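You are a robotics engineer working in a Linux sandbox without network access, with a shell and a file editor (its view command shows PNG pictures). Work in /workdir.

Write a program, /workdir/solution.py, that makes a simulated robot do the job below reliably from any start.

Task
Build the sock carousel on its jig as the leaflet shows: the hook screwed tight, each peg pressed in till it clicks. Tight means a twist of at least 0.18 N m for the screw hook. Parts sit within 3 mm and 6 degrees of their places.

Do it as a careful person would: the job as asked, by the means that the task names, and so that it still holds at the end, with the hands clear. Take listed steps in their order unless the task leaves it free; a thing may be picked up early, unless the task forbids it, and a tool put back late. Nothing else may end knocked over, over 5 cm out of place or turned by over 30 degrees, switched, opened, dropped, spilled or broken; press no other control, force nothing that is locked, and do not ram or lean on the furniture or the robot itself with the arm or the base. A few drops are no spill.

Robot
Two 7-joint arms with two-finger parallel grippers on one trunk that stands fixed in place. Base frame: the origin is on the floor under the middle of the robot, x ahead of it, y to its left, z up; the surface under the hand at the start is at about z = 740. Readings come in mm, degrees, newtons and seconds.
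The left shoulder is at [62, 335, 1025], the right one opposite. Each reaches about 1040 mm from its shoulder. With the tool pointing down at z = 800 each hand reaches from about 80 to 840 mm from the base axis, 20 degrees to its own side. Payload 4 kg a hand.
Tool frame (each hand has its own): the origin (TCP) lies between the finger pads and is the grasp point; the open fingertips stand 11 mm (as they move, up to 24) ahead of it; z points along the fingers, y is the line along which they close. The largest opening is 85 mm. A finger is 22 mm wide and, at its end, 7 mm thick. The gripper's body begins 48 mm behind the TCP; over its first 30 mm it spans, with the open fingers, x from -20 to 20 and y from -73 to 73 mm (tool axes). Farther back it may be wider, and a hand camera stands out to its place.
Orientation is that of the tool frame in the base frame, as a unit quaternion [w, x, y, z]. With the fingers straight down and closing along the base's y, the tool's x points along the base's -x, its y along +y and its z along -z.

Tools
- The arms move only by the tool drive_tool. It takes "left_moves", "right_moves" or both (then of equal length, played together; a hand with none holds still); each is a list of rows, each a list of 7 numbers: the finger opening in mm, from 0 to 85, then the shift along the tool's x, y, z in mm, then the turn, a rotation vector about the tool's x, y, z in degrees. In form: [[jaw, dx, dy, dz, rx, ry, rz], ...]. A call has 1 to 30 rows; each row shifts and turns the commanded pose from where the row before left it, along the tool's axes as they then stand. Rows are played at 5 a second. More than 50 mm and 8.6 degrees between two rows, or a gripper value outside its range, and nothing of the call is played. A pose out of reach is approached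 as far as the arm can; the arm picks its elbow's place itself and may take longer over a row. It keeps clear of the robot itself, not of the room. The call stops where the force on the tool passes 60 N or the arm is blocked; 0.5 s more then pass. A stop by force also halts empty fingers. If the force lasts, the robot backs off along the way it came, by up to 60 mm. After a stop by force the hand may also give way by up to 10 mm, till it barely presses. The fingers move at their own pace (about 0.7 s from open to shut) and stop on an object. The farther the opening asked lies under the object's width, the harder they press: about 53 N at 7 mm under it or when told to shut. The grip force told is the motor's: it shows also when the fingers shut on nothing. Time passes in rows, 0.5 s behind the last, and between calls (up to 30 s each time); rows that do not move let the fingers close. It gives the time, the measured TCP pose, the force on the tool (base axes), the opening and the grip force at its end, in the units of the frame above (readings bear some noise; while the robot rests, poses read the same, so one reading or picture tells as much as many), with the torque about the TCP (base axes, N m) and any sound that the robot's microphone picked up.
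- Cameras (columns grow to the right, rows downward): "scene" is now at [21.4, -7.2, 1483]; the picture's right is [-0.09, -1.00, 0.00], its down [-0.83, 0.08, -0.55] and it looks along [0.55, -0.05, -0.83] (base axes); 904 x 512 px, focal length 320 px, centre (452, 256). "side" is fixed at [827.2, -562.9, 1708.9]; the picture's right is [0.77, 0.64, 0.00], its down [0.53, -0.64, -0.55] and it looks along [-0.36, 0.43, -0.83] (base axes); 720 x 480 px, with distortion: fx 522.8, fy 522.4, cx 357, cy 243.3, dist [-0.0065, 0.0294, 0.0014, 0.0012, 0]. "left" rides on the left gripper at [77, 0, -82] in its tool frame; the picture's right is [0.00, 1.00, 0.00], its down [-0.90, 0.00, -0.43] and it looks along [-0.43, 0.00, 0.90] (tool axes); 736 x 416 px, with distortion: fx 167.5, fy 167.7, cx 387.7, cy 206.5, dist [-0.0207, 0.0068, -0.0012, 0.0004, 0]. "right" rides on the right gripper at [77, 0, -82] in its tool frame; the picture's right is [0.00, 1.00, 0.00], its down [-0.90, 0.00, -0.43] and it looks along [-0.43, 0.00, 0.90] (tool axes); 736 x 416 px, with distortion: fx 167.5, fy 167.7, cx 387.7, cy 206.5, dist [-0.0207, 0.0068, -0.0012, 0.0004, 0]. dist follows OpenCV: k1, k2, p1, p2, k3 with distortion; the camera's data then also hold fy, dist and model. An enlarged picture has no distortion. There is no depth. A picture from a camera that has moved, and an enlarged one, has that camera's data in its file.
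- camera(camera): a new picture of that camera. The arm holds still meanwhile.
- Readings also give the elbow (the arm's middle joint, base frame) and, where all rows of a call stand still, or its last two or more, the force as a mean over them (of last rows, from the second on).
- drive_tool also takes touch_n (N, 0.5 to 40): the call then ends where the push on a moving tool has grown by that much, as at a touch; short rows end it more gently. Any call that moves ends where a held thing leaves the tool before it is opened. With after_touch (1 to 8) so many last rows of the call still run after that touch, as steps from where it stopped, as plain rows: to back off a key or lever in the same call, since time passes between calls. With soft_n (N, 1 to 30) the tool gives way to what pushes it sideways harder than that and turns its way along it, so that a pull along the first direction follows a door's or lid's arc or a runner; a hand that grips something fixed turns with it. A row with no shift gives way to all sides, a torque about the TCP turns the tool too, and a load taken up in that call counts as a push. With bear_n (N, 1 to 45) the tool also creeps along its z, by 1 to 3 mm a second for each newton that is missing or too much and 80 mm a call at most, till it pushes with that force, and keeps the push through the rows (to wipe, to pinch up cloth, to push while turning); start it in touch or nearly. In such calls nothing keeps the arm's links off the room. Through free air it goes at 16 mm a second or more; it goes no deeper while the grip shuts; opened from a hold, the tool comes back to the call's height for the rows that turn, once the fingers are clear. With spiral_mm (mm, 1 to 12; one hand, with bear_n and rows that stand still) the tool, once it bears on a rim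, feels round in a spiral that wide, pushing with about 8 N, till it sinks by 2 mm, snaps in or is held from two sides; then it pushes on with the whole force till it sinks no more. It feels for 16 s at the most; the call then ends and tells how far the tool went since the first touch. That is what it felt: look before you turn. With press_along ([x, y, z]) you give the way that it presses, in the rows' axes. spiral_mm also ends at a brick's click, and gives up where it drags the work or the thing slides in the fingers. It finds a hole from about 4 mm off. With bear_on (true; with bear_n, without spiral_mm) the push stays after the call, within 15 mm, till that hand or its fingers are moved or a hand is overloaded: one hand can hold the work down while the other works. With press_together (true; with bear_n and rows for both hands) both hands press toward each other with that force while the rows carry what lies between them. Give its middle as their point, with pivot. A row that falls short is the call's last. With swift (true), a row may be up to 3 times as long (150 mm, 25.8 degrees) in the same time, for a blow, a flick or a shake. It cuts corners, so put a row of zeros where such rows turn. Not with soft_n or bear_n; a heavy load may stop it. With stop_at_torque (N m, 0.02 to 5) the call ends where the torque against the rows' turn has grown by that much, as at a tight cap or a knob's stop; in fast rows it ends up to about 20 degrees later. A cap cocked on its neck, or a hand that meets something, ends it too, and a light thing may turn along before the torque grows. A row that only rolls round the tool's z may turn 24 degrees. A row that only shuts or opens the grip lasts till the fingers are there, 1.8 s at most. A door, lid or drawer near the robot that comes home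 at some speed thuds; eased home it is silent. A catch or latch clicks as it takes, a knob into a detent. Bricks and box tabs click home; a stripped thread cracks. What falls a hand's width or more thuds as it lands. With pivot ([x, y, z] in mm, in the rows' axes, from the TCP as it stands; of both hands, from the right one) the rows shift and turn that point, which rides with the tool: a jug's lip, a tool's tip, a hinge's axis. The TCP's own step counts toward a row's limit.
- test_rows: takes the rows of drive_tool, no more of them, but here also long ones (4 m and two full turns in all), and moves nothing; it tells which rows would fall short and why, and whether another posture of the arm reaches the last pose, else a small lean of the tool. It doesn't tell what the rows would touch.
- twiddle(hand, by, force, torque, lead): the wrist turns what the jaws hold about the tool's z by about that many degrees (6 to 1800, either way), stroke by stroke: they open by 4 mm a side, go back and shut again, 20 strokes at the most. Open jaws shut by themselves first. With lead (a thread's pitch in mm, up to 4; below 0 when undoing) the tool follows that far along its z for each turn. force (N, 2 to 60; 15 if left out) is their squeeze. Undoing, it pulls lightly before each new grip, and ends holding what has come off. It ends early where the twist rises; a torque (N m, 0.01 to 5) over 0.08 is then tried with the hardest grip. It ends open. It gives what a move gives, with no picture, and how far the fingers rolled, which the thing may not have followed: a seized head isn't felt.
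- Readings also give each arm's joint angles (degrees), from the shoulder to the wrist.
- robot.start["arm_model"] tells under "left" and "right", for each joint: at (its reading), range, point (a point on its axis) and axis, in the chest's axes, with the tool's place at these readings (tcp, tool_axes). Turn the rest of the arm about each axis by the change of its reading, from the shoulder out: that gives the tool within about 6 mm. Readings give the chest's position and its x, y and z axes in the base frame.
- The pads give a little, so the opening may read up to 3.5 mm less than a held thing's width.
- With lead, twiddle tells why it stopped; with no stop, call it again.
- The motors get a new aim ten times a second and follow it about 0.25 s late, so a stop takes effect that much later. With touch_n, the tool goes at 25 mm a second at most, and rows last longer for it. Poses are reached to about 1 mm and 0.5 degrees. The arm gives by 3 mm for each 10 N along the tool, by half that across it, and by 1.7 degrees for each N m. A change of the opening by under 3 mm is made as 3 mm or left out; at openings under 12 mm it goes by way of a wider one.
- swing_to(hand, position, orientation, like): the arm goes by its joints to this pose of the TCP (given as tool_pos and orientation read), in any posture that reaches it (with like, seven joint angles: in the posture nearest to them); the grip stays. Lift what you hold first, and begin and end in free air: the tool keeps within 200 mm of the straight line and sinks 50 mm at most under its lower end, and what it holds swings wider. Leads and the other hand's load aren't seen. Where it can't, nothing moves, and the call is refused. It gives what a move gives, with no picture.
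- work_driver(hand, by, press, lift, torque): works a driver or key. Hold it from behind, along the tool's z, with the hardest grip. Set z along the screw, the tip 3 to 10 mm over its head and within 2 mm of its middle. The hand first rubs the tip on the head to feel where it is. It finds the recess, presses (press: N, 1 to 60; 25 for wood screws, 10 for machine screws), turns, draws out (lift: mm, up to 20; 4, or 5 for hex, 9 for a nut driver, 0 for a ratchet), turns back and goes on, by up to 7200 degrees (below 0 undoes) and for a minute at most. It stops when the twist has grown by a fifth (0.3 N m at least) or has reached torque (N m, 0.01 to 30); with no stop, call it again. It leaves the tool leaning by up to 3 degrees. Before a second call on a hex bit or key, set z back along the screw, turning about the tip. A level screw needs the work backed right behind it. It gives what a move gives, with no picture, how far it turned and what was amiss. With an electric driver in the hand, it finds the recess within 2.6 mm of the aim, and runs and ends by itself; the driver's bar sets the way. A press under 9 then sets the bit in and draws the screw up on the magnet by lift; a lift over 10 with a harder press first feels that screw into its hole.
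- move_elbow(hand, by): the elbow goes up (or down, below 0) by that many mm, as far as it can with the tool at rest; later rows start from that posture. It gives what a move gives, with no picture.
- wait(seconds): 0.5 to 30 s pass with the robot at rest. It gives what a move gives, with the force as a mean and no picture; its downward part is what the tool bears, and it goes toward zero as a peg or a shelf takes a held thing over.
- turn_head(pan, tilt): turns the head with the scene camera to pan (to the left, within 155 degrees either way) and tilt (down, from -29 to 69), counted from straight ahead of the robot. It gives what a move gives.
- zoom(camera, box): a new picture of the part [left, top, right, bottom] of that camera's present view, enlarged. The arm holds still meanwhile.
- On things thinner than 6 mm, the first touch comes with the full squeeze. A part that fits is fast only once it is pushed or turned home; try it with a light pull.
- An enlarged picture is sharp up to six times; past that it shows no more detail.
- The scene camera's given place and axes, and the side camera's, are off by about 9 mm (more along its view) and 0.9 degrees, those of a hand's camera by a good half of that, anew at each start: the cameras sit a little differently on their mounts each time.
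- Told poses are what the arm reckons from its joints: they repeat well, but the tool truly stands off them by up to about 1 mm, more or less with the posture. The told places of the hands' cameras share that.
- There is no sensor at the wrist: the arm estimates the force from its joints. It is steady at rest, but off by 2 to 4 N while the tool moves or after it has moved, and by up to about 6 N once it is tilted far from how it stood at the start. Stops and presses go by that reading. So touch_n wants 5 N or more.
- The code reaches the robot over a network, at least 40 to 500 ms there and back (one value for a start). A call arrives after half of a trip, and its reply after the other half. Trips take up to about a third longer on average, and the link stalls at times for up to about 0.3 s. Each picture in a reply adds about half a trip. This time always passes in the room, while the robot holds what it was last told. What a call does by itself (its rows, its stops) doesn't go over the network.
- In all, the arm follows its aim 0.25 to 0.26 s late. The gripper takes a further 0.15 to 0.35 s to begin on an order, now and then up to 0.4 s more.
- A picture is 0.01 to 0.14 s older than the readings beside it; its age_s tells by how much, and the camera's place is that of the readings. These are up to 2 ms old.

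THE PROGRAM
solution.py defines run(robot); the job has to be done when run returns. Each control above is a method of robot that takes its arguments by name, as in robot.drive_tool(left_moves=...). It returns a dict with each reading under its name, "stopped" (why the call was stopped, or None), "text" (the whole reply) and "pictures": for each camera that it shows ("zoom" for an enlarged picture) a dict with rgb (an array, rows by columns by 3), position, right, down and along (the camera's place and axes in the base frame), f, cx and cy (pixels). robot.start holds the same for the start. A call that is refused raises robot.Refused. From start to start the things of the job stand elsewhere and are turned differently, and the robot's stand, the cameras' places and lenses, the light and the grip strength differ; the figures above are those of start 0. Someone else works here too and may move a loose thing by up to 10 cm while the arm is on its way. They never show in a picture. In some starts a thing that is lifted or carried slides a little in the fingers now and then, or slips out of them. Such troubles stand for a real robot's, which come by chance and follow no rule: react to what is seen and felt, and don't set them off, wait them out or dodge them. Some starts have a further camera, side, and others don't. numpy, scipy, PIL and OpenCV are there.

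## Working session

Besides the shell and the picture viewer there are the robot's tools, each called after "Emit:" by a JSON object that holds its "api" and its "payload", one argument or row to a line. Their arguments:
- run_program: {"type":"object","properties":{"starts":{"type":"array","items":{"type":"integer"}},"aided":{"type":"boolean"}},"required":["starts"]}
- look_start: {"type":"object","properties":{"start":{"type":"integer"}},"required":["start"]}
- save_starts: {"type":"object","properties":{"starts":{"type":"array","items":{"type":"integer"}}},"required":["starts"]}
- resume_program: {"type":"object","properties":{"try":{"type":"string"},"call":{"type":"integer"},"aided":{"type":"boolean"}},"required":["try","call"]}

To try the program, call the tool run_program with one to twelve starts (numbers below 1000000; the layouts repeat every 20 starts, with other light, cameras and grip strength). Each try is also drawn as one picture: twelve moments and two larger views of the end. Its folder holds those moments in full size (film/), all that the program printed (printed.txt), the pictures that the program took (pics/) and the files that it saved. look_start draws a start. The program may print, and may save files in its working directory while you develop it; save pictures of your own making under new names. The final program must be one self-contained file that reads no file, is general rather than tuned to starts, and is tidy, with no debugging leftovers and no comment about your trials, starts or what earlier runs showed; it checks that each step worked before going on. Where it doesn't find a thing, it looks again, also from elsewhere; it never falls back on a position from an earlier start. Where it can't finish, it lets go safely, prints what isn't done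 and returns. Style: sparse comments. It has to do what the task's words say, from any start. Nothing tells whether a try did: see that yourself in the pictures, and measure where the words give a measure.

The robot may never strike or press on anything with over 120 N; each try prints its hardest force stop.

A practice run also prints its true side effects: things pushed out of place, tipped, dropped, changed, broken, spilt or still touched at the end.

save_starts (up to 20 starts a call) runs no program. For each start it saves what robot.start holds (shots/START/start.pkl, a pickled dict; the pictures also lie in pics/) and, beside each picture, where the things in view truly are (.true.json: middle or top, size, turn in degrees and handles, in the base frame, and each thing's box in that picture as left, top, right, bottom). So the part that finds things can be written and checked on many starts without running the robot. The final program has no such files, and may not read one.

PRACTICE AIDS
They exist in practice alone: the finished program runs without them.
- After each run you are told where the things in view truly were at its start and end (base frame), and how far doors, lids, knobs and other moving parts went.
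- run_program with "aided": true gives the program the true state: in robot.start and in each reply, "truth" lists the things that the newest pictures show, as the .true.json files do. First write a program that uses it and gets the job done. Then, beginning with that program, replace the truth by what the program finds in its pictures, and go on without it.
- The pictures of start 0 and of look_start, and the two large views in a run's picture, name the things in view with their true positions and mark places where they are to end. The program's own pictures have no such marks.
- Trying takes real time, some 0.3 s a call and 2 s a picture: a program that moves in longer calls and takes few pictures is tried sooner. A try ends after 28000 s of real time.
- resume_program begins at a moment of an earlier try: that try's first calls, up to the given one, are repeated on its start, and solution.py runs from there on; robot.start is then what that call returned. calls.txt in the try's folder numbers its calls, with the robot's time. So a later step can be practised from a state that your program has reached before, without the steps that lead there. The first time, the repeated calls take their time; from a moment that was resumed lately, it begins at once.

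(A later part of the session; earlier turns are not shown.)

Emit:
{"api": "run_program", "payload": {
  "starts": [210,219,298,234,21,5,16,12,7,11,23,18],
  "aided": true
}}

```text
start 210: the program ran to its end; ended at 1181 s after 677 calls; force stops 0; side effects: none; picture: runs/052_start210/film.png
truly, at the start (base frame, mm): carousel hub middle [504.0, -286.0, 763.0], turned 96.0 degrees; carousel arm middle [256.0, 386.0, 746.0], turned -144.0 degrees; carousel arm middle [472.0, 373.0, 746.0], turned -84.0 degrees; carousel arm middle [387.0, 323.0, 746.0], turned -69.0 degrees; carousel arm middle [559.0, 276.0, 746.0], turned -86.0 degrees; hub cover middle [545.0, 28.0, 745.0], turned -174.0 degrees; red hanging peg middle [297.0, -147.0, 787.0], turned -93.0 degrees; yellow hanging peg middle [355.0, -200.0, 787.0], turned -93.0 degrees; red hanging peg middle [352.0, -250.0, 787.0], turned -93.0 degrees; yellow hanging peg middle [290.0, -297.0, 787.0], turned -93.0 degrees; red hanging peg middle [295.0, -197.0, 787.0], turned -93.0 degrees; yellow hanging peg middle [357.0, -150.0, 787.0], turned -93.0 degrees; red hanging peg middle [292.0, -247.0, 787.0], turned -93.0 degrees; yellow hanging peg middle [349.0, -300.0, 787.0], turned -93.0 degrees; screw hook middle [517.0, -107.0, 751.0], turned -11.0 degrees; carousel leaflet middle [708.0, 183.0, 873.0], turned -94.0 degrees
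truly, at the end (base frame, mm): carousel hub middle [363.0, 99.0, 833.0], turned -135.0 degrees; carousel arm middle [302.0, 160.0, 828.0], turned 135.0 degrees; carousel arm middle [301.0, 39.0, 828.0], turned -136.0 degrees; carousel arm middle [424.0, 39.0, 828.0], turned -45.0 degrees; carousel arm middle [424.0, 160.0, 828.0], turned 45.0 degrees; hub cover middle [363.0, 99.0, 839.0], turned 112.0 degrees; red hanging peg middle [299.0, 163.0, 811.0], turned -43.0 degrees; yellow hanging peg middle [463.0, -1.0, 811.0], turned -44.0 degrees; red hanging peg middle [299.0, 36.0, 811.0], turned -135.0 degrees; yellow hanging peg middle [464.0, 200.0, 811.0], turned 46.0 degrees; red hanging peg middle [427.0, 36.0, 811.0], turned -45.0 degrees; yellow hanging peg middle [263.0, 200.0, 811.0], turned -44.0 degrees; red hanging peg middle [427.0, 163.0, 811.0], turned 46.0 degrees; yellow hanging peg middle [261.0, 0.0, 811.0], turned -136.0 degrees; screw hook middle [362.0, 100.0, 885.0], turned 152.0 degrees; peg rest middle [324.0, -224.0, 775.0], turned -93.0 degrees
[111] Trying again: the right hand can't get there that way.
[116] Trying again: the right hand can't get there that way.
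[657] The carousel is built.
[667] real 1360s robot 1180.6 calls 667 views 127

start 219: the program ran to its end; ended at 1451 s after 866 calls; force stops 1, the hardest at 60 N; side effects: none; picture: runs/052_start219/film.png
truly, at the start (base frame, mm): carousel hub middle [621.0, -234.0, 763.0], turned 16.0 degrees; carousel arm middle [484.0, 346.0, 746.0], turned -99.0 degrees; carousel arm middle [611.0, 376.0, 746.0], turned 4.0 degrees; carousel arm middle [620.0, -19.0, 746.0], turned 79.0 degrees; carousel arm middle [665.0, 233.0, 746.0], turned -177.0 degrees; hub cover middle [357.0, -180.0, 745.0], turned -93.0 degrees; red hanging peg middle [437.0, -291.0, 787.0], turned -76.0 degrees; yellow hanging peg middle [507.0, -326.0, 787.0], turned -76.0 degrees; red hanging peg middle [519.0, -374.0, 787.0], turned -76.0 degrees; yellow hanging peg middle [473.0, -437.0, 787.0], turned -76.0 degrees; red hanging peg middle [449.0, -340.0, 787.0], turned -76.0 degrees; yellow hanging peg middle [495.0, -277.0, 787.0], turned -76.0 degrees; red hanging peg middle [461.0, -389.0, 787.0], turned -76.0 degrees; yellow hanging peg middle [531.0, -423.0, 787.0], turned -76.0 degrees; screw hook middle [572.0, -143.0, 751.0], turned 77.0 degrees; peg rest middle [484.0, -357.0, 775.0], turned -76.0 degrees
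truly, at the end (base frame, mm): carousel hub middle [463.0, 0.0, 833.0], turned 132.0 degrees; carousel arm middle [524.0, -61.0, 828.0], turned -44.0 degrees; carousel arm middle [525.0, 61.0, 828.0], turned 45.0 degrees; carousel arm middle [403.0, 61.0, 828.0], turned 135.0 degrees; carousel arm middle [403.0, -61.0, 828.0], turned -134.0 degrees; hub cover middle [463.0, 1.0, 839.0], turned 140.0 degrees; red hanging peg middle [400.0, -63.0, 811.0], turned 47.0 degrees; yellow hanging peg middle [363.0, 101.0, 811.0], turned 137.0 degrees; red hanging peg middle [528.0, 64.0, 811.0], turned 46.0 degrees; yellow hanging peg middle [564.0, -99.0, 811.0], turned -42.0 degrees; red hanging peg middle [400.0, 64.0, 811.0], turned 137.0 degrees; yellow hanging peg middle [364.0, -101.0, 811.0], turned 47.0 degrees; red hanging peg middle [527.0, -63.0, 811.0], turned -43.0 degrees; yellow hanging peg middle [564.0, 101.0, 811.0], turned 47.0 degrees; screw hook middle [462.0, 0.0, 885.0], turned 166.0 degrees; peg rest middle [484.0, -357.0, 775.0], turned -76.0 degrees
[209] Trying again: the hands can't meet to pass the hook.
[335] Trying again: the hand was stopped while it turned the hook.
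[821] The carousel is built.
[831] real 1800s robot 1451.2 calls 831 views 143

start 298: the program ran to its end; ended at 1178 s after 831 calls; force stops 0; side effects: none; picture: runs/052_start298/film.png
truly, at the start (base frame, mm): carousel hub middle [503.0, -330.0, 763.0], turned -110.0 degrees; carousel arm middle [527.0, 431.0, 746.0], turned 72.0 degrees; carousel arm middle [651.0, 370.0, 746.0], turned 94.0 degrees; carousel arm middle [455.0, 384.0, 746.0], turned 94.0 degrees; carousel arm middle [769.0, 315.0, 746.0], turned -105.0 degrees; hub cover middle [804.0, 27.0, 745.0], turned -165.0 degrees; red hanging peg middle [586.0, -174.0, 787.0], turned -90.0 degrees; yellow hanging peg middle [646.0, -224.0, 787.0], turned -90.0 degrees; red hanging peg middle [646.0, -274.0, 787.0], turned -90.0 degrees; yellow hanging peg middle [586.0, -324.0, 787.0], turned -90.0 degrees; red hanging peg middle [586.0, -224.0, 787.0], turned -90.0 degrees; yellow hanging peg middle [646.0, -174.0, 787.0], turned -90.0 degrees; red hanging peg middle [586.0, -274.0, 787.0], turned -90.0 degrees; yellow hanging peg middle [646.0, -324.0, 787.0], turned -90.0 degrees; screw hook middle [774.0, -162.0, 751.0], turned 66.0 degrees; peg rest middle [616.0, -249.0, 775.0], turned -90.0 degrees
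truly, at the end (base frame, mm): carousel hub middle [614.0, 100.0, 833.0], turned -135.0 degrees; carousel arm middle [674.0, 40.0, 828.0], turned -45.0 degrees; carousel arm middle [553.0, 161.0, 828.0], turned 135.0 degrees; carousel arm middle [675.0, 161.0, 828.0], turned 45.0 degrees; carousel arm middle [553.0, 41.0, 828.0], turned -136.0 degrees; hub cover middle [613.0, 100.0, 839.0], turned -121.0 degrees; red hanging peg middle [678.0, 164.0, 811.0], turned 45.0 degrees; yellow hanging peg middle [514.0, 201.0, 811.0], turned -45.0 degrees; red hanging peg middle [677.0, 37.0, 811.0], turned -45.0 degrees; yellow hanging peg middle [714.0, 0.0, 811.0], turned -45.0 degrees; red hanging peg middle [550.0, 38.0, 811.0], turned 44.0 degrees; yellow hanging peg middle [513.0, 1.0, 811.0], turned 43.0 degrees; red hanging peg middle [550.0, 164.0, 811.0], turned -44.0 degrees; yellow hanging peg middle [715.0, 201.0, 811.0], turned 46.0 degrees; screw hook middle [613.0, 100.0, 885.0], turned -123.0 degrees; peg rest middle [615.0, -249.0, 775.0], turned -90.0 degrees
[804] The carousel is built.
[814] real 1486s robot 1178.5 calls 814 views 156

start 234: the program ran to its end; ended at 1194 s after 665 calls; force stops 0; side effects: none; picture: runs/052_start234/film.png
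truly, at the start (base frame, mm): carousel hub middle [664.0, -112.0, 763.0], turned 61.0 degrees; carousel arm middle [690.0, 215.0, 746.0], turned 151.0 degrees; carousel arm middle [490.0, 308.0, 746.0], turned -119.0 degrees; carousel arm middle [588.0, 383.0, 746.0], turned -81.0 degrees; carousel arm middle [660.0, 369.0, 746.0], turned 100.0 degrees; hub cover middle [714.0, 0.0, 745.0], turned 89.0 degrees; red hanging peg middle [478.0, -146.0, 787.0], turned -79.0 degrees; yellow hanging peg middle [547.0, -183.0, 787.0], turned -79.0 degrees; red hanging peg middle [557.0, -232.0, 787.0], turned -79.0 degrees; yellow hanging peg middle [508.0, -293.0, 787.0], turned -79.0 degrees; red hanging peg middle [488.0, -195.0, 787.0], turned -79.0 degrees; yellow hanging peg middle [537.0, -134.0, 787.0], turned -79.0 degrees; red hanging peg middle [498.0, -244.0, 787.0], turned -79.0 degrees; yellow hanging peg middle [567.0, -281.0, 787.0], turned -79.0 degrees; screw hook middle [667.0, -287.0, 751.0], turned 162.0 degrees; peg rest middle [523.0, -213.0, 775.0], turned -79.0 degrees
truly, at the end (base frame, mm): carousel hub middle [513.0, 50.0, 833.0], turned 134.0 degrees; carousel arm middle [453.0, -10.0, 828.0], turned -135.0 degrees; carousel arm middle [453.0, 111.0, 828.0], turned 135.0 degrees; carousel arm middle [574.0, -11.0, 828.0], turned -45.0 degrees; carousel arm middle [574.0, 111.0, 828.0], turned 45.0 degrees; hub cover middle [514.0, 50.0, 839.0], turned 136.0 degrees; red hanging peg middle [577.0, 113.0, 811.0], turned 45.0 degrees; yellow hanging peg middle [413.0, -50.0, 811.0], turned 45.0 degrees; red hanging peg middle [577.0, -13.0, 811.0], turned -46.0 degrees; yellow hanging peg middle [413.0, 151.0, 811.0], turned 136.0 degrees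; red hanging peg middle [450.0, -13.0, 811.0], turned 46.0 degrees; yellow hanging peg middle [614.0, 150.0, 811.0], turned 45.0 degrees; red hanging peg middle [450.0, 114.0, 811.0], turned 136.0 degrees; yellow hanging peg middle [614.0, -50.0, 811.0], turned 135.0 degrees; screw hook middle [513.0, 50.0, 885.0], turned -140.0 degrees; peg rest middle [522.0, -213.0, 775.0], turned -79.0 degrees
[643] The carousel is built.
[653] real 1428s robot 1193.5 calls 653 views 123

start 21: the program ran to its end; ended at 1050 s after 653 calls; force stops 0; side effects: none; picture: runs/052_start21/film.png
truly, at the start (base frame, mm): carousel hub middle [640.0, -13.0, 763.0], turned 86.0 degrees; carousel arm middle [455.0, 357.0, 746.0], turned -172.0 degrees; carousel arm middle [314.0, 304.0, 746.0], turned 90.0 degrees; carousel arm middle [447.0, 215.0, 746.0], turned -120.0 degrees; carousel arm middle [573.0, 226.0, 746.0], turned 41.0 degrees; hub cover middle [710.0, -257.0, 745.0], turned -79.0 degrees; red hanging peg middle [471.0, -215.0, 787.0], turned -80.0 degrees; yellow hanging peg middle [539.0, -253.0, 787.0], turned -80.0 degrees; red hanging peg middle [548.0, -303.0, 787.0], turned -80.0 degrees; yellow hanging peg middle [498.0, -363.0, 787.0], turned -80.0 degrees; red hanging peg middle [480.0, -264.0, 787.0], turned -80.0 degrees; yellow hanging peg middle [530.0, -204.0, 787.0], turned -80.0 degrees; red hanging peg middle [489.0, -313.0, 787.0], turned -80.0 degrees; yellow hanging peg middle [557.0, -352.0, 787.0], turned -80.0 degrees; screw hook middle [445.0, -485.0, 751.0], turned -96.0 degrees; peg rest middle [514.0, -283.0, 775.0], turned -80.0 degrees
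truly, at the end (base frame, mm): carousel hub middle [413.0, 0.0, 833.0], turned 134.0 degrees; carousel arm middle [352.0, -60.0, 828.0], turned -135.0 degrees; carousel arm middle [352.0, 61.0, 828.0], turned 135.0 degrees; carousel arm middle [474.0, -60.0, 828.0], turned -45.0 degrees; carousel arm middle [474.0, 60.0, 828.0], turned 45.0 degrees; hub cover middle [412.0, 0.0, 839.0], turned -152.0 degrees; red hanging peg middle [349.0, -63.0, 811.0], turned 46.0 degrees; yellow hanging peg middle [313.0, 100.0, 811.0], turned 138.0 degrees; red hanging peg middle [476.0, 63.0, 811.0], turned 46.0 degrees; yellow hanging peg middle [513.0, -99.0, 811.0], turned 138.0 degrees; red hanging peg middle [350.0, 64.0, 811.0], turned 137.0 degrees; yellow hanging peg middle [312.0, -100.0, 811.0], turned 47.0 degrees; red hanging peg middle [476.0, -63.0, 811.0], turned 137.0 degrees; yellow hanging peg middle [513.0, 100.0, 811.0], turned 48.0 degrees; screw hook middle [413.0, 0.0, 885.0], turned -127.0 degrees; peg rest middle [514.0, -284.0, 775.0], turned -80.0 degrees
[635] The carousel is built.
[645] real 1277s robot 1049.4 calls 645 views 123

start 5: the program ran to its end; ended at 1022 s after 657 calls; force stops 0; side effects: none; picture: runs/052_start5/film.png
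truly, at the start (base frame, mm): carousel hub middle [258.0, -79.0, 763.0], turned 175.0 degrees; carousel arm middle [280.0, 426.0, 746.0], turned -29.0 degrees; carousel arm middle [422.0, 306.0, 746.0], turned -4.0 degrees; carousel arm middle [393.0, 434.0, 746.0], turned 88.0 degrees; carousel arm middle [539.0, 433.0, 746.0], turned -87.0 degrees; hub cover middle [624.0, -229.0, 745.0], turned 156.0 degrees; red hanging peg middle [344.0, -113.0, 787.0], turned -76.0 degrees; yellow hanging peg middle [415.0, -147.0, 787.0], turned -76.0 degrees; red hanging peg middle [426.0, -196.0, 787.0], turned -76.0 degrees; yellow hanging peg middle [380.0, -259.0, 787.0], turned -76.0 degrees; red hanging peg middle [356.0, -162.0, 787.0], turned -76.0 degrees; yellow hanging peg middle [403.0, -99.0, 787.0], turned -76.0 degrees; red hanging peg middle [368.0, -210.0, 787.0], turned -76.0 degrees; yellow hanging peg middle [438.0, -244.0, 787.0], turned -76.0 degrees; screw hook middle [552.0, -108.0, 751.0], turned 128.0 degrees; peg rest middle [391.0, -179.0, 775.0], turned -76.0 degrees
truly, at the end (base frame, mm): carousel hub middle [363.0, 150.0, 833.0], turned -134.0 degrees; carousel arm middle [424.0, 90.0, 828.0], turned -45.0 degrees; carousel arm middle [303.0, 90.0, 828.0], turned -136.0 degrees; carousel arm middle [425.0, 211.0, 828.0], turned 45.0 degrees; carousel arm middle [302.0, 211.0, 828.0], turned 134.0 degrees; hub cover middle [363.0, 151.0, 839.0], turned -118.0 degrees; red hanging peg middle [300.0, 87.0, 811.0], turned -137.0 degrees; yellow hanging peg middle [464.0, 250.0, 811.0], turned 44.0 degrees; red hanging peg middle [427.0, 214.0, 811.0], turned 43.0 degrees; yellow hanging peg middle [263.0, 51.0, 811.0], turned -133.0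 degrees; red hanging peg middle [427.0, 87.0, 811.0], turned -46.0 degrees; yellow hanging peg middle [464.0, 50.0, 811.0], turned -46.0 degrees; red hanging peg middle [299.0, 214.0, 811.0], turned -43.0 degrees; yellow hanging peg middle [263.0, 251.0, 811.0], turned 138.0 degrees; screw hook middle [363.0, 150.0, 885.0], turned 169.0 degrees; peg rest middle [391.0, -179.0, 775.0], turned -76.0 degrees
[643] The carousel is built.
[653] real 1241s robot 1021.5 calls 653 views 129

start 16: the program ran to its end; ended at 1052 s after 732 calls; force stops 0; side effects: none; picture: runs/052_start16/film.png
truly, at the start (base frame, mm): carousel hub middle [396.0, -234.0, 763.0], turned -166.0 degrees; carousel arm middle [395.0, 343.0, 746.0], turned -80.0 degrees; carousel arm middle [499.0, 366.0, 746.0], turned -81.0 degrees; carousel arm middle [603.0, 220.0, 746.0], turned 138.0 degrees; carousel arm middle [614.0, 417.0, 746.0], turned 51.0 degrees; hub cover middle [710.0, 82.0, 745.0], turned -124.0 degrees; red hanging peg middle [485.0, -227.0, 787.0], turned -88.0 degrees; yellow hanging peg middle [546.0, -275.0, 787.0], turned -88.0 degrees; red hanging peg middle [548.0, -325.0, 787.0], turned -88.0 degrees; yellow hanging peg middle [489.0, -377.0, 787.0], turned -88.0 degrees; red hanging peg middle [486.0, -277.0, 787.0], turned -88.0 degrees; yellow hanging peg middle [545.0, -225.0, 787.0], turned -88.0 degrees; red hanging peg middle [488.0, -327.0, 787.0], turned -88.0 degrees; yellow hanging peg middle [549.0, -375.0, 787.0], turned -88.0 degrees; screw hook middle [717.0, -113.0, 751.0], turned -55.0 degrees; peg rest middle [517.0, -301.0, 775.0], turned -88.0 degrees
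truly, at the end (base frame, mm): carousel hub middle [513.0, 50.0, 833.0], turned -133.0 degrees; carousel arm middle [453.0, -11.0, 828.0], turned -135.0 degrees; carousel arm middle [574.0, -10.0, 828.0], turned -45.0 degrees; carousel arm middle [453.0, 111.0, 828.0], turned 134.0 degrees; carousel arm middle [574.0, 111.0, 828.0], turned 44.0 degrees; hub cover middle [513.0, 51.0, 839.0], turned -120.0 degrees; red hanging peg middle [450.0, -14.0, 811.0], turned 45.0 degrees; yellow hanging peg middle [413.0, 151.0, 811.0], turned -46.0 degrees; red hanging peg middle [577.0, 114.0, 811.0], turned 44.0 degrees; yellow hanging peg middle [614.0, -50.0, 811.0], turned -46.0 degrees; red hanging peg middle [450.0, 114.0, 811.0], turned -45.0 degrees; yellow hanging peg middle [414.0, -50.0, 811.0], turned 44.0 degrees; red hanging peg middle [577.0, -13.0, 811.0], turned -46.0 degrees; yellow hanging peg middle [614.0, 150.0, 811.0], turned 44.0 degrees; screw hook middle [513.0, 50.0, 885.0], turned -139.0 degrees; peg rest middle [517.0, -301.0, 775.0], turned -88.0 degrees
[707] The carousel is built.
[717] real 1324s robot 1051.6 calls 717 views 125

start 12: the program ran to its end; ended at 1015 s after 711 calls; force stops 0; side effects: none; picture: runs/052_start12/film.png
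truly, at the start (base frame, mm): carousel hub middle [586.0, 169.0, 763.0], turned -162.0 degrees; carousel arm middle [314.0, 302.0, 746.0], turned -3.0 degrees; carousel arm middle [448.0, 415.0, 746.0], turned 56.0 degrees; carousel arm middle [290.0, 462.0, 746.0], turned 85.0 degrees; carousel arm middle [438.0, 517.0, 746.0], turned 1.0 degrees; hub cover middle [316.0, -355.0, 745.0], turned 146.0 degrees; red hanging peg middle [343.0, -79.0, 787.0], turned -97.0 degrees; yellow hanging peg middle [397.0, -136.0, 787.0], turned -97.0 degrees; red hanging peg middle [391.0, -186.0, 787.0], turned -97.0 degrees; yellow hanging peg middle [325.0, -228.0, 787.0], turned -97.0 degrees; red hanging peg middle [337.0, -129.0, 787.0], turned -97.0 degrees; yellow hanging peg middle [403.0, -86.0, 787.0], turned -97.0 degrees; red hanging peg middle [331.0, -178.0, 787.0], turned -97.0 degrees; yellow hanging peg middle [384.0, -235.0, 787.0], turned -97.0 degrees; screw hook middle [507.0, -58.0, 751.0], turned -139.0 degrees; peg rest middle [364.0, -157.0, 775.0], turned -97.0 degrees
truly, at the end (base frame, mm): carousel hub middle [413.0, 150.0, 833.0], turned 135.0 degrees; carousel arm middle [352.0, 211.0, 828.0], turned 135.0 degrees; carousel arm middle [353.0, 90.0, 828.0], turned -135.0 degrees; carousel arm middle [475.0, 211.0, 828.0], turned 45.0 degrees; carousel arm middle [474.0, 90.0, 828.0], turned -45.0 degrees; hub cover middle [413.0, 150.0, 839.0], turned 149.0 degrees; red hanging peg middle [350.0, 87.0, 811.0], turned -133.0 degrees; yellow hanging peg middle [514.0, 50.0, 811.0], turned -44.0 degrees; red hanging peg middle [350.0, 214.0, 811.0], turned -43.0 degrees; yellow hanging peg middle [514.0, 250.0, 811.0], turned 46.0 degrees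; red hanging peg middle [477.0, 87.0, 811.0], turned -43.0 degrees; yellow hanging peg middle [314.0, 50.0, 811.0], turned -133.0 degrees; red hanging peg middle [478.0, 214.0, 811.0], turned 44.0 degrees; yellow hanging peg middle [313.0, 251.0, 811.0], turned -43.0 degrees; screw hook middle [413.0, 151.0, 885.0], turned 113.0 degrees; peg rest middle [364.0, -157.0, 775.0], turned -97.0 degrees
[683] The carousel is built.
[693] real 1347s robot 1014.6 calls 693 views 123

start 7: the program ran to its end; ended at 1043 s after 647 calls; force stops 0; side effects: none; picture: runs/052_start7/film.png
truly, at the start (base frame, mm): carousel hub middle [554.0, -89.0, 763.0], turned -72.0 degrees; carousel arm middle [290.0, 349.0, 746.0], turned 93.0 degrees; carousel arm middle [367.0, 482.0, 746.0], turned 111.0 degrees; carousel arm middle [443.0, 328.0, 746.0], turned 100.0 degrees; carousel arm middle [565.0, 215.0, 746.0], turned -77.0 degrees; hub cover middle [531.0, -217.0, 745.0], turned 103.0 degrees; red hanging peg middle [362.0, -176.0, 787.0], turned -95.0 degrees; yellow hanging peg middle [418.0, -230.0, 787.0], turned -95.0 degrees; red hanging peg middle [413.0, -280.0, 787.0], turned -95.0 degrees; yellow hanging peg middle [349.0, -325.0, 787.0], turned -95.0 degrees; red hanging peg middle [358.0, -225.0, 787.0], turned -95.0 degrees; yellow hanging peg middle [422.0, -181.0, 787.0], turned -95.0 degrees; red hanging peg middle [354.0, -275.0, 787.0], turned -95.0 degrees; yellow hanging peg middle [409.0, -330.0, 787.0], turned -95.0 degrees; screw hook middle [211.0, -164.0, 751.0], turned 152.0 degrees; peg rest middle [386.0, -253.0, 775.0], turned -95.0 degrees
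truly, at the end (base frame, mm): carousel hub middle [363.0, 100.0, 833.0], turned 44.0 degrees; carousel arm middle [303.0, 160.0, 828.0], turned 136.0 degrees; carousel arm middle [302.0, 39.0, 828.0], turned -135.0 degrees; carousel arm middle [424.0, 40.0, 828.0], turned -45.0 degrees; carousel arm middle [424.0, 161.0, 828.0], turned 45.0 degrees; hub cover middle [362.0, 100.0, 839.0], turned 79.0 degrees; red hanging peg middle [300.0, 163.0, 811.0], turned -46.0 degrees; yellow hanging peg middle [464.0, 0.0, 811.0], turned 132.0 degrees; red hanging peg middle [427.0, 163.0, 811.0], turned 44.0 degrees; yellow hanging peg middle [263.0, 0.0, 811.0], turned -135.0 degrees; red hanging peg middle [427.0, 37.0, 811.0], turned -45.0 degrees; yellow hanging peg middle [464.0, 200.0, 811.0], turned 45.0 degrees; red hanging peg middle [300.0, 37.0, 811.0], turned -135.0 degrees; yellow hanging peg middle [263.0, 200.0, 811.0], turned 132.0 degrees; screw hook middle [363.0, 100.0, 885.0], turned 166.0 degrees; peg rest middle [386.0, -253.0, 775.0], turned -95.0 degrees
[631] The carousel is built.
[641] real 1267s robot 1043.0 calls 641 views 125

start 11: the program ran to its end; ended at 1209 s after 735 calls; force stops 0; side effects: none; picture: runs/052_start11/film.png
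truly, at the start (base frame, mm): carousel hub middle [693.0, -17.0, 763.0], turned 108.0 degrees; carousel arm middle [558.0, 374.0, 746.0], turned 54.0 degrees; carousel arm middle [380.0, 366.0, 746.0], turned 56.0 degrees; carousel arm middle [703.0, 269.0, 746.0], turned 102.0 degrees; carousel arm middle [565.0, 150.0, 746.0], turned -11.0 degrees; hub cover middle [562.0, -502.0, 745.0], turned 9.0 degrees; red hanging peg middle [498.0, -178.0, 787.0], turned -91.0 degrees; yellow hanging peg middle [557.0, -229.0, 787.0], turned -91.0 degrees; red hanging peg middle [556.0, -279.0, 787.0], turned -91.0 degrees; yellow hanging peg middle [495.0, -328.0, 787.0], turned -91.0 degrees; red hanging peg middle [497.0, -228.0, 787.0], turned -91.0 degrees; yellow hanging peg middle [558.0, -179.0, 787.0], turned -91.0 degrees; red hanging peg middle [496.0, -278.0, 787.0], turned -91.0 degrees; yellow hanging peg middle [555.0, -329.0, 787.0], turned -91.0 degrees; screw hook middle [429.0, -496.0, 751.0], turned -39.0 degrees; peg rest middle [527.0, -253.0, 775.0], turned -91.0 degrees
truly, at the end (base frame, mm): carousel hub middle [464.0, 0.0, 833.0], turned 45.0 degrees; carousel arm middle [525.0, -61.0, 828.0], turned -45.0 degrees; carousel arm middle [525.0, 61.0, 828.0], turned 45.0 degrees; carousel arm middle [403.0, 61.0, 828.0], turned 135.0 degrees; carousel arm middle [403.0, -61.0, 828.0], turned -135.0 degrees; hub cover middle [463.0, -1.0, 839.0], turned -141.0 degrees; red hanging peg middle [400.0, -63.0, 811.0], turned -136.0 degrees; yellow hanging peg middle [364.0, 101.0, 811.0], turned -42.0 degrees; red hanging peg middle [527.0, 64.0, 811.0], turned 45.0 degrees; yellow hanging peg middle [564.0, -100.0, 811.0], turned -43.0 degrees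; red hanging peg middle [400.0, 64.0, 811.0], turned -45.0 degrees; yellow hanging peg middle [363.0, -100.0, 811.0], turned 45.0 degrees; red hanging peg middle [527.0, -63.0, 811.0], turned -41.0 degrees; yellow hanging peg middle [564.0, 100.0, 811.0], turned 45.0 degrees; screw hook middle [463.0, 0.0, 885.0], turned -136.0 degrees; peg rest middle [526.0, -253.0, 775.0], turned -91.0 degrees
[142] Trying again: the arm has slipped in or out of the left hand.
[712] The carousel is built.
[722] real 1455s robot 1208.4 calls 722 views 139

start 23: the program ran to its end; ended at 1265 s after 717 calls; force stops 0; side effects: none; picture: runs/052_start23/film.png
truly, at the start (base frame, mm): carousel hub middle [340.0, -133.0, 763.0], turned -144.0 degrees; carousel arm middle [366.0, 289.0, 746.0], turned 60.0 degrees; carousel arm middle [266.0, 203.0, 746.0], turned 77.0 degrees; carousel arm middle [461.0, 362.0, 746.0], turned -88.0 degrees; carousel arm middle [578.0, 284.0, 746.0], turned -59.0 degrees; hub cover middle [369.0, -414.0, 745.0], turned -161.0 degrees; red hanging peg middle [437.0, -152.0, 787.0], turned -89.0 degrees; yellow hanging peg middle [498.0, -201.0, 787.0], turned -89.0 degrees; red hanging peg middle [499.0, -251.0, 787.0], turned -89.0 degrees; yellow hanging peg middle [440.0, -302.0, 787.0], turned -89.0 degrees; red hanging peg middle [438.0, -202.0, 787.0], turned -89.0 degrees; yellow hanging peg middle [497.0, -151.0, 787.0], turned -89.0 degrees; red hanging peg middle [439.0, -252.0, 787.0], turned -89.0 degrees; yellow hanging peg middle [500.0, -301.0, 787.0], turned -89.0 degrees; screw hook middle [612.0, -135.0, 751.0], turned -21.0 degrees; peg rest middle [468.0, -227.0, 775.0], turned -89.0 degrees
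truly, at the end (base frame, mm): carousel hub middle [413.0, 50.0, 833.0], turned -133.0 degrees; carousel arm middle [352.0, 111.0, 828.0], turned 135.0 degrees; carousel arm middle [474.0, -10.0, 828.0], turned -45.0 degrees; carousel arm middle [353.0, -10.0, 828.0], turned -135.0 degrees; carousel arm middle [474.0, 111.0, 828.0], turned 44.0 degrees; hub cover middle [412.0, 51.0, 839.0], turned 164.0 degrees; red hanging peg middle [351.0, -13.0, 811.0], turned -136.0 degrees; yellow hanging peg middle [314.0, -50.0, 811.0], turned 48.0 degrees; red hanging peg middle [477.0, 114.0, 811.0], turned 47.0 degrees; yellow hanging peg middle [514.0, -49.0, 811.0], turned -44.0 degrees; red hanging peg middle [477.0, -13.0, 811.0], turned -45.0 degrees; yellow hanging peg middle [514.0, 150.0, 811.0], turned 47.0 degrees; red hanging peg middle [349.0, 114.0, 811.0], turned -45.0 degrees; yellow hanging peg middle [312.0, 151.0, 811.0], turned -43.0 degrees; screw hook middle [413.0, 50.0, 885.0], turned -142.0 degrees; peg rest middle [468.0, -227.0, 775.0], turned -89.0 degrees
[67] Trying again: the hub isn't where it was.
[693] The carousel is built.
[703] real 1496s robot 1265.2 calls 703 views 139

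start 18: the program ran to its end; ended at 2505 s after 1433 calls; force stops 0; side effects: none; picture: runs/052_start18/film.png
truly, at the start (base frame, mm): carousel hub middle [503.0, -330.0, 763.0], turned -110.0 degrees; carousel arm middle [527.0, 431.0, 746.0], turned 72.0 degrees; carousel arm middle [651.0, 370.0, 746.0], turned 94.0 degrees; carousel arm middle [455.0, 384.0, 746.0], turned 94.0 degrees; carousel arm middle [769.0, 315.0, 746.0], turned -105.0 degrees; hub cover middle [804.0, 27.0, 745.0], turned -165.0 degrees; red hanging peg middle [586.0, -174.0, 787.0], turned -90.0 degrees; yellow hanging peg middle [646.0, -224.0, 787.0], turned -90.0 degrees; red hanging peg middle [646.0, -274.0, 787.0], turned -90.0 degrees; yellow hanging peg middle [586.0, -324.0, 787.0], turned -90.0 degrees; red hanging peg middle [586.0, -224.0, 787.0], turned -90.0 degrees; yellow hanging peg middle [646.0, -174.0, 787.0], turned -90.0 degrees; red hanging peg middle [586.0, -274.0, 787.0], turned -90.0 degrees; yellow hanging peg middle [646.0, -324.0, 787.0], turned -90.0 degrees; screw hook middle [774.0, -162.0, 751.0], turned 66.0 degrees; peg rest middle [616.0, -249.0, 775.0], turned -90.0 degrees
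truly, at the end (base frame, mm): carousel hub middle [613.0, 100.0, 833.0], turned -134.0 degrees; carousel arm middle [674.0, 161.0, 828.0], turned 45.0 degrees; carousel arm middle [674.0, 39.0, 828.0], turned -46.0 degrees; carousel arm middle [552.0, 40.0, 828.0], turned -136.0 degrees; carousel arm middle [552.0, 161.0, 828.0], turned 135.0 degrees; hub cover middle [614.0, 100.0, 839.0], turned 124.0 degrees; red hanging peg middle [585.0, -174.0, 787.0], turned -90.0 degrees; yellow hanging peg middle [646.0, -224.0, 787.0], turned -90.0 degrees; red hanging peg middle [646.0, -274.0, 787.0], turned -90.0 degrees; yellow hanging peg middle [586.0, -324.0, 787.0], turned -90.0 degrees; red hanging peg middle [586.0, -224.0, 787.0], turned -90.0 degrees; yellow hanging peg middle [645.0, -174.0, 787.0], turned -90.0 degrees; red hanging peg middle [753.0, -349.0, 777.0], turned -32.0 degrees; yellow hanging peg middle [646.0, -324.0, 787.0], turned -90.0 degrees; screw hook middle [613.0, 100.0, 885.0], turned -123.0 degrees; peg rest middle [616.0, -249.0, 775.0], turned -90.0 degrees
[362] Trying again: the red peg may have tipped over.
[443] Trying again: the red peg may have tipped over.
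[523] Trying again: the red peg may have tipped over.
[604] Trying again: the red peg may have tipped over.
[685] Trying again: the red peg may have tipped over.
[765] Trying again: the red peg may have tipped over.
[845] Trying again: the red peg may have tipped over.
[926] Trying again: the red peg may have tipped over.
[1006] Trying again: the red peg may have tipped over.
[1086] Trying again: the red peg may have tipped over.
[1166] Trying again: the red peg may have tipped over.
[1247] Trying again: the red peg may have tipped over.
[1327] Trying again: the red peg may have tipped over.
[1407] Trying again: the red peg may have tipped over.
[1407] Stopped: one step failed again and again. Not done: red peg, red peg, red peg, red peg, yellow peg, yellow peg, yellow peg, yellow peg
[1413] real 2239s robot 2505.0 calls 1413 views 342
```

```bash
cd /workdir && ls && ls runs | tail -15 && wc -l src/*.py && grep -v -E "^(sight|check_held|review)" runs/052_start18/trace.txt | tail -150 | cut -c1-220
```

```text
bak
pics
runs
shots
solution.py
src
start0
work
049_start219
050_start219
051_start219
052_start11
052_start12
052_start16
052_start18
052_start21
052_start210
052_start219
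052_start23
052_start234
052_start298
052_start5
052_start7
  234 src/a_geo.py
  185 src/b_parts.py
  137 src/c_kinds.py
  253 src/d_view.py
  194 src/e_hand.py
  204 src/f_find.py
  199 src/g_plan.py
  760 src/h_job.py
    8 src/y_run.py
 2174 total
    v234 sight [-3.12 -3.73  1.21] rv[ 0.    0.   -0.08] 0.88 x 0.64
    v234 sight [-3.13  4.27  1.18] rv[ 0.    0.   -0.08] 0.88 x 0.64
    v234 sight [ 4.86 -3.74  1.16] rv[ 0.    0.   -0.07] 0.88 x 0.64
    v234 sight [4.85 4.26 1.11] rv[ 0.    0.   -0.07] 0.87 x 0.64
    v235 sight [-0.1  -0.07 -0.03] rv[ 0.    0.   -0.16] 0.96 x 0.76
    v235 sight [-4.09 -4.06 -0.02] rv[ 0.    0.   -0.17] 0.96 x 0.77
    v235 sight [-4.09  3.94 -0.02] rv[ 0.    0.   -0.16] 0.96 x 0.76
    v235 sight [ 3.9  -4.07 -0.03] rv[ 0.    0.   -0.16] 0.96 x 0.76
    v235 sight [ 3.9   3.93 -0.04] rv[ 0.    0.   -0.16] 0.96 x 0.76
    pick right red peg [ 748.3 -352.   830.9] gap 14.1 lean 9 posture [653.  60.  35.]
    v236 check_held [0.51 0.24 0.31] rv[ 0.39 -0.18 -0.03] 0.89 x 0.32
[1001] t1785.7 pass_on right red peg#7
[1001] t1785.7 set_down right
Trying again: the red peg may have tipped over.
[1012] t1810.1 survey 
[1026] t1830.4 review 
    v241 review [-0.01  2.26  3.56] rv[-0.14  0.15 -0.53] 0.08 x 0.66
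    v241 review [ 1.58 -0.8  -0.77] rv[ 2.03  3.07 -0.6 ] 0.09 x 0.74
    v241 review [ 0.39 -0.08 -0.19] rv[-0.69  0.5  -0.74] 0.07 x 0.67
    v241 review [-3.41  0.24  2.15] rv[ 0.96 -0.69 -0.68] 0.06 x 0.70
    DDDDDDD........
  traces#16 red [[752.0, -123.0, 790.0], [865.0, 162.0, 830.0], [905.0, 141.0, 810.0]]
  study#17 red peg v248.. spot [ 752. -123.  790.] score 0.80 mid [ 752.98 -124.24  776.52] tilt 1 true ([752.0, -124.0, 777.0], 1) 8s
    [] yyryryrr missing []
[1072] t1902.4 grasp 
    v255 sight [1.19 0.65 0.58] rv[ 0.    0.   -0.18] 0.86 x 0.53
    v255 sight [-2.79 -3.33  0.63] rv[ 0.    0.   -0.18] 0.87 x 0.53
    v255 sight [-2.8   4.66  0.59] rv[ 0.    0.   -0.18] 0.86 x 0.53
    v255 sight [ 5.18 -3.35  0.55] rv[ 0.    0.   -0.18] 0.85 x 0.53
    v255 sight [3.95 3.97 0.26] rv[ 0.    0.   -0.32] 0.82 x 0.66
    v256 sight [-0.93 -0.38  0.06] rv[ 0.    0.   -0.11] 0.95 x 0.80
    v256 sight [-4.92 -4.37  0.08] rv[ 0.    0.   -0.11] 0.95 x 0.80
    v256 sight [-4.93  3.62  0.07] rv[ 0.    0.   -0.11] 0.95 x 0.80
    v256 sight [ 3.07 -4.38  0.06] rv[ 0.    0.   -0.11] 0.95 x 0.80
    v256 sight [3.06 3.62 0.05] rv[ 0.    0.   -0.11] 0.95 x 0.80
    pick right red peg [ 748.1 -126.7  831.3] gap 14.1 lean 16 posture [642.  50.  15.]
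    v257 check_held [-0.83  0.11 -0.27] rv[0.07 0.25 0.52] 0.92 x 0.23
[1081] t1926.5 pass_on right red peg#7
[1081] t1926.5 set_down right
Trying again: the red peg may have tipped over.
[1092] t1949.6 survey 
[1106] t1969.9 review 
    v262 review [0.52 2.76 0.17] rv[-0.1   0.75 -3.13] 0.09 x 0.75
    v262 review [-0.11 -0.08 -3.56] rv[ 1.51 -2.38  0.48] 0.15 x 0.74
    v262 review [ 1.39 -0.72  0.8 ] rv[-0.73 -0.41  0.22] 0.10 x 0.66
    v262 review [-3.4  -0.22  0.95] rv[ 0.24 -0.45 -0.71] 0.07 x 0.73
    DDDDDDD........
  traces#18 red [[750.0, -124.0, 791.0], [861.0, 162.0, 834.0], [901.0, 141.0, 813.0]]
  study#19 red peg v269.. spot [ 750. -124.  791.] score 0.76 mid [ 751.56 -124.97  776.68] tilt 1 true ([751.0, -124.0, 777.0], 1) 8s
    [] yyryryrr missing []
[1152] t2040.9 grasp 
    v276 sight [0.68 0.63 1.29] rv[ 0.    0.   -0.16] 0.90 x 0.59
    v276 sight [-3.31 -3.37  1.32] rv[ 0.    0.   -0.16] 0.90 x 0.59
    v276 sight [-3.32  4.63  1.3 ] rv[ 0.    0.   -0.16] 0.90 x 0.59
    v276 sight [ 4.68 -3.37  1.28] rv[ 0.    0.   -0.16] 0.90 x 0.59
    v276 sight [4.67 4.62 1.26] rv[ 0.    0.   -0.16] 0.90 x 0.58
    v277 sight [-0.16 -0.14 -0.28] rv[ 0.    0.   -0.23] 0.96 x 0.76
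    v277 sight [-4.15 -4.13 -0.27] rv[ 0.    0.   -0.23] 0.96 x 0.76
    v277 sight [-4.15  3.86 -0.28] rv[ 0.    0.   -0.23] 0.96 x 0.76
    v277 sight [ 3.84 -4.14 -0.29] rv[ 0.    0.   -0.23] 0.96 x 0.76
    v277 sight [ 3.83  3.86 -0.3 ] rv[ 0.    0.   -0.22] 0.96 x 0.76
    pick right red peg [ 749.  -126.1  831.4] gap 14.1 lean 8 posture [684.  66.  14.]
    v278 check_held [0.04 0.22 0.48] rv[ 0.03 -0.18  0.15] 0.91 x 0.31
[1161] t2065.1 pass_on right red peg#7
[1161] t2065.1 set_down right
      [1164] t2072.9 right [ 750.2 -351.   831.3] F[1.6, 2.4, -0.7] gap 14 heard None  touch
Trying again: the red peg may have tipped over.
  swing right [31.2, 46.1, 102.5, 97.0, -45.1, 94.1, 42.5] -> [-28.5, 14.6, -8.0, 94.7, 2.2, 71.1, -10.1] None
[1173] t2093.2 survey 
[1187] t2111.9 review 
    v283 review [-0.69  3.34 -1.93] rv[-2.74  0.47  3.36] 0.11 x 0.62
    v283 review [ 1.29  0.86 -4.15] rv[3.73 1.11 0.45] 0.10 x 0.70
    v283 review [ 0.49  0.66 -2.16] rv[-2.22  1.32  0.16] 0.13 x 0.56
    v283 review [-0.94 -0.84 -0.57] rv[-0.33  0.95 -0.97] 0.05 x 0.70
    DDDDDDD........
  traces#20 red [[756.0, -349.0, 774.0], [862.0, 162.0, 833.0], [905.0, 141.0, 810.0]]
  study#21 red peg v290.. spot [ 756. -349.  774.] score 0.74 mid [ 752.73 -349.92  776.84] tilt 0 true ([752.0, -350.0, 777.0], 0) 7s
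    [] yyryryrr missing []
[1233] t2184.3 grasp 
    v297 sight [0.89 0.7  1.33] rv[ 0.   0.  -0.7] 0.82 x 0.61
    v297 sight [-3.1  -3.3   1.36] rv[ 0.   0.  -0.7] 0.82 x 0.60
    v297 sight [-3.11  4.7   1.34] rv[ 0.   0.  -0.7] 0.82 x 0.61
    v297 sight [ 4.89 -3.31  1.32] rv[ 0.    0.   -0.69] 0.82 x 0.61
    v297 sight [4.88 4.69 1.29] rv[ 0.    0.   -0.69] 0.82 x 0.59
    v298 sight [-0.25 -0.16 -0.39] rv[ 0.    0.   -0.37] 0.92 x 0.77
    v298 sight [-4.24 -4.15 -0.38] rv[ 0.    0.   -0.37] 0.92 x 0.76
    v298 sight [-4.25  3.85 -0.39] rv[ 0.    0.   -0.37] 0.92 x 0.76
    v298 sight [ 3.75 -4.16 -0.4 ] rv[ 0.    0.   -0.37] 0.92 x 0.77
    v298 sight [ 3.74  3.84 -0.41] rv[ 0.    0.   -0.37] 0.92 x 0.77
    pick right red peg [ 750.3 -350.9  831.7] gap 14.1 lean 9 posture [658.  62.  35.]
    v299 check_held [-0.08  0.09  0.38] rv[-0.38 -0.33  0.19] 0.89 x 0.32
[1242] t2206.9 pass_on right red peg#7
[1242] t2206.9 set_down right
      [1245] t2213.7 right [ 748.1 -351.6  831.9] F[-0.5, 2.1, -1.3] gap 14 heard None  touch
Trying again: the red peg may have tipped over.
[1253] t2228.2 survey 
[1267] t2248.4 review 
    v304 review [1.83 1.08 3.67] rv[-1.73  3.26 -2.93] 0.05 x 0.79
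    v304 review [ 1.87  0.03 -0.52] rv[3.3  0.65 1.05] 0.12 x 0.68
    v304 review [ 1.56 -0.2   0.18] rv[-0.14  1.2   1.  ] 0.07 x 0.63
    v304 review [ 1.38 -4.48 -2.72] rv[0.11 0.36 2.86] 0.08 x 0.92
    DDDDDDD........
  traces#22 red [[754.0, -350.0, 773.0], [902.0, 141.0, 812.0], [868.0, 162.0, 827.0]]
  study#23 red peg v311.. spot [ 754. -350.  773.] score 0.79 mid [ 750.1  -350.81  776.57] tilt 1 true ([749.0, -351.0, 777.0], 1) 7s
    [] yyryryrr missing []
[1313] t2322.1 grasp 
    v318 sight [0.66 0.19 1.16] rv[0.  0.  0.3] 0.85 x 0.66
    v318 sight [-3.33 -3.8   1.19] rv[0.   0.   0.29] 0.86 x 0.66
    v318 sight [-3.34  4.19  1.17] rv[0.  0.  0.3] 0.85 x 0.66
    v318 sight [ 4.65 -3.81  1.15] rv[0.  0.  0.3] 0.85 x 0.66
    v318 sight [0.57 1.93 0.01] rv[ 0.    0.   -0.55] 0.51 x 0.55
    v319 sight [-0.13  0.02 -0.18] rv[ 0.    0.   -0.42] 0.93 x 0.76
    v319 sight [-4.12 -3.97 -0.17] rv[ 0.    0.   -0.44] 0.93 x 0.77
    v319 sight [-4.12  4.02 -0.17] rv[ 0.    0.   -0.42] 0.93 x 0.75
    v319 sight [ 3.86 -3.98 -0.2 ] rv[ 0.    0.   -0.46] 0.93 x 0.77
    v319 sight [ 3.86  4.02 -0.21] rv[ 0.    0.   -0.45] 0.93 x 0.77
    pick right red peg [ 746.7 -353.6  831.4] gap 14.1 lean 10 posture [651.  60.  37.]
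    v320 check_held [0.   0.15 0.91] rv[ 0.62 -0.26  0.04] 0.92 x 0.25
[1322] t2344.3 pass_on right red peg#7
[1322] t2344.3 set_down right
Trying again: the red peg may have tipped over.
[1333] t2368.6 survey 
[1347] t2386.9 review 
    v325 review [2.13 2.2  1.74] rv[-1.73  3.98  0.62] 0.09 x 0.76
    v325 review [ 0.84 -0.52 -1.6 ] rv[2.31 1.65 0.26] 0.10 x 0.71
    v325 review [ 0.04  0.13 -2.26] rv[-3.56  0.44 -1.45] 0.13 x 0.61
    v325 review [ 0.03 -1.18 -1.  ] rv[ 1.65 -0.83 -0.13] 0.03 x 0.76
    DDDDDDD........
  traces#24 red [[752.0, -123.0, 791.0], [862.0, 162.0, 833.0], [897.0, 141.0, 818.0]]
  study#25 red peg v332.. spot [ 752. -123.  791.] score 0.78 mid [ 753.34 -123.46  776.76] tilt 1 true ([752.0, -123.0, 777.0], 1) 8s
    [] yyryryrr missing []
[1393] t2458.2 grasp 
    v339 sight [0.85 0.53 1.3 ] rv[ 0.    0.   -0.33] 0.87 x 0.56
    v339 sight [-3.14 -3.47  1.33] rv[ 0.    0.   -0.33] 0.87 x 0.57
    v339 sight [-3.15  4.53  1.3 ] rv[ 0.    0.   -0.33] 0.87 x 0.56
    v339 sight [ 4.85 -3.48  1.29] rv[ 0.    0.   -0.33] 0.87 x 0.56
    v339 sight [4.84 4.52 1.27] rv[ 0.    0.   -0.33] 0.87 x 0.56
    v340 sight [-0.18 -0.1  -0.03] rv[0.   0.   0.03] 0.95 x 0.72
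    v340 sight [-4.17 -4.1  -0.01] rv[0.   0.   0.02] 0.95 x 0.72
    v340 sight [-4.18  3.9  -0.02] rv[0.   0.   0.03] 0.95 x 0.72
    v340 sight [ 3.81 -4.1  -0.03] rv[0.   0.   0.03] 0.95 x 0.70
    v340 sight [ 3.81  3.9  -0.04] rv[0.   0.   0.03] 0.95 x 0.70
    pick right red peg [ 750.2 -124.6  832.1] gap 14.1 lean 9 posture [684.  66.  15.]
    v341 check_held [-0.19  0.33  1.2 ] rv[-0.29 -0.37 -0.69] 0.91 x 0.52
[1402] t2481.9 pass_on right red peg#7
[1402] t2481.9 set_down right
      [1405] t2490.1 right [ 750.1 -347.7  831.7] F[-0.6, 2.9, -0.6] gap 14 heard None  touch
Trying again: the red peg may have tipped over.
Stopped: one step failed again and again. Not done: red peg, red peg, red peg, red peg, yellow peg, yellow peg, yellow peg, yellow peg
real 2239s robot 2505.0 calls 1413 views 342
```

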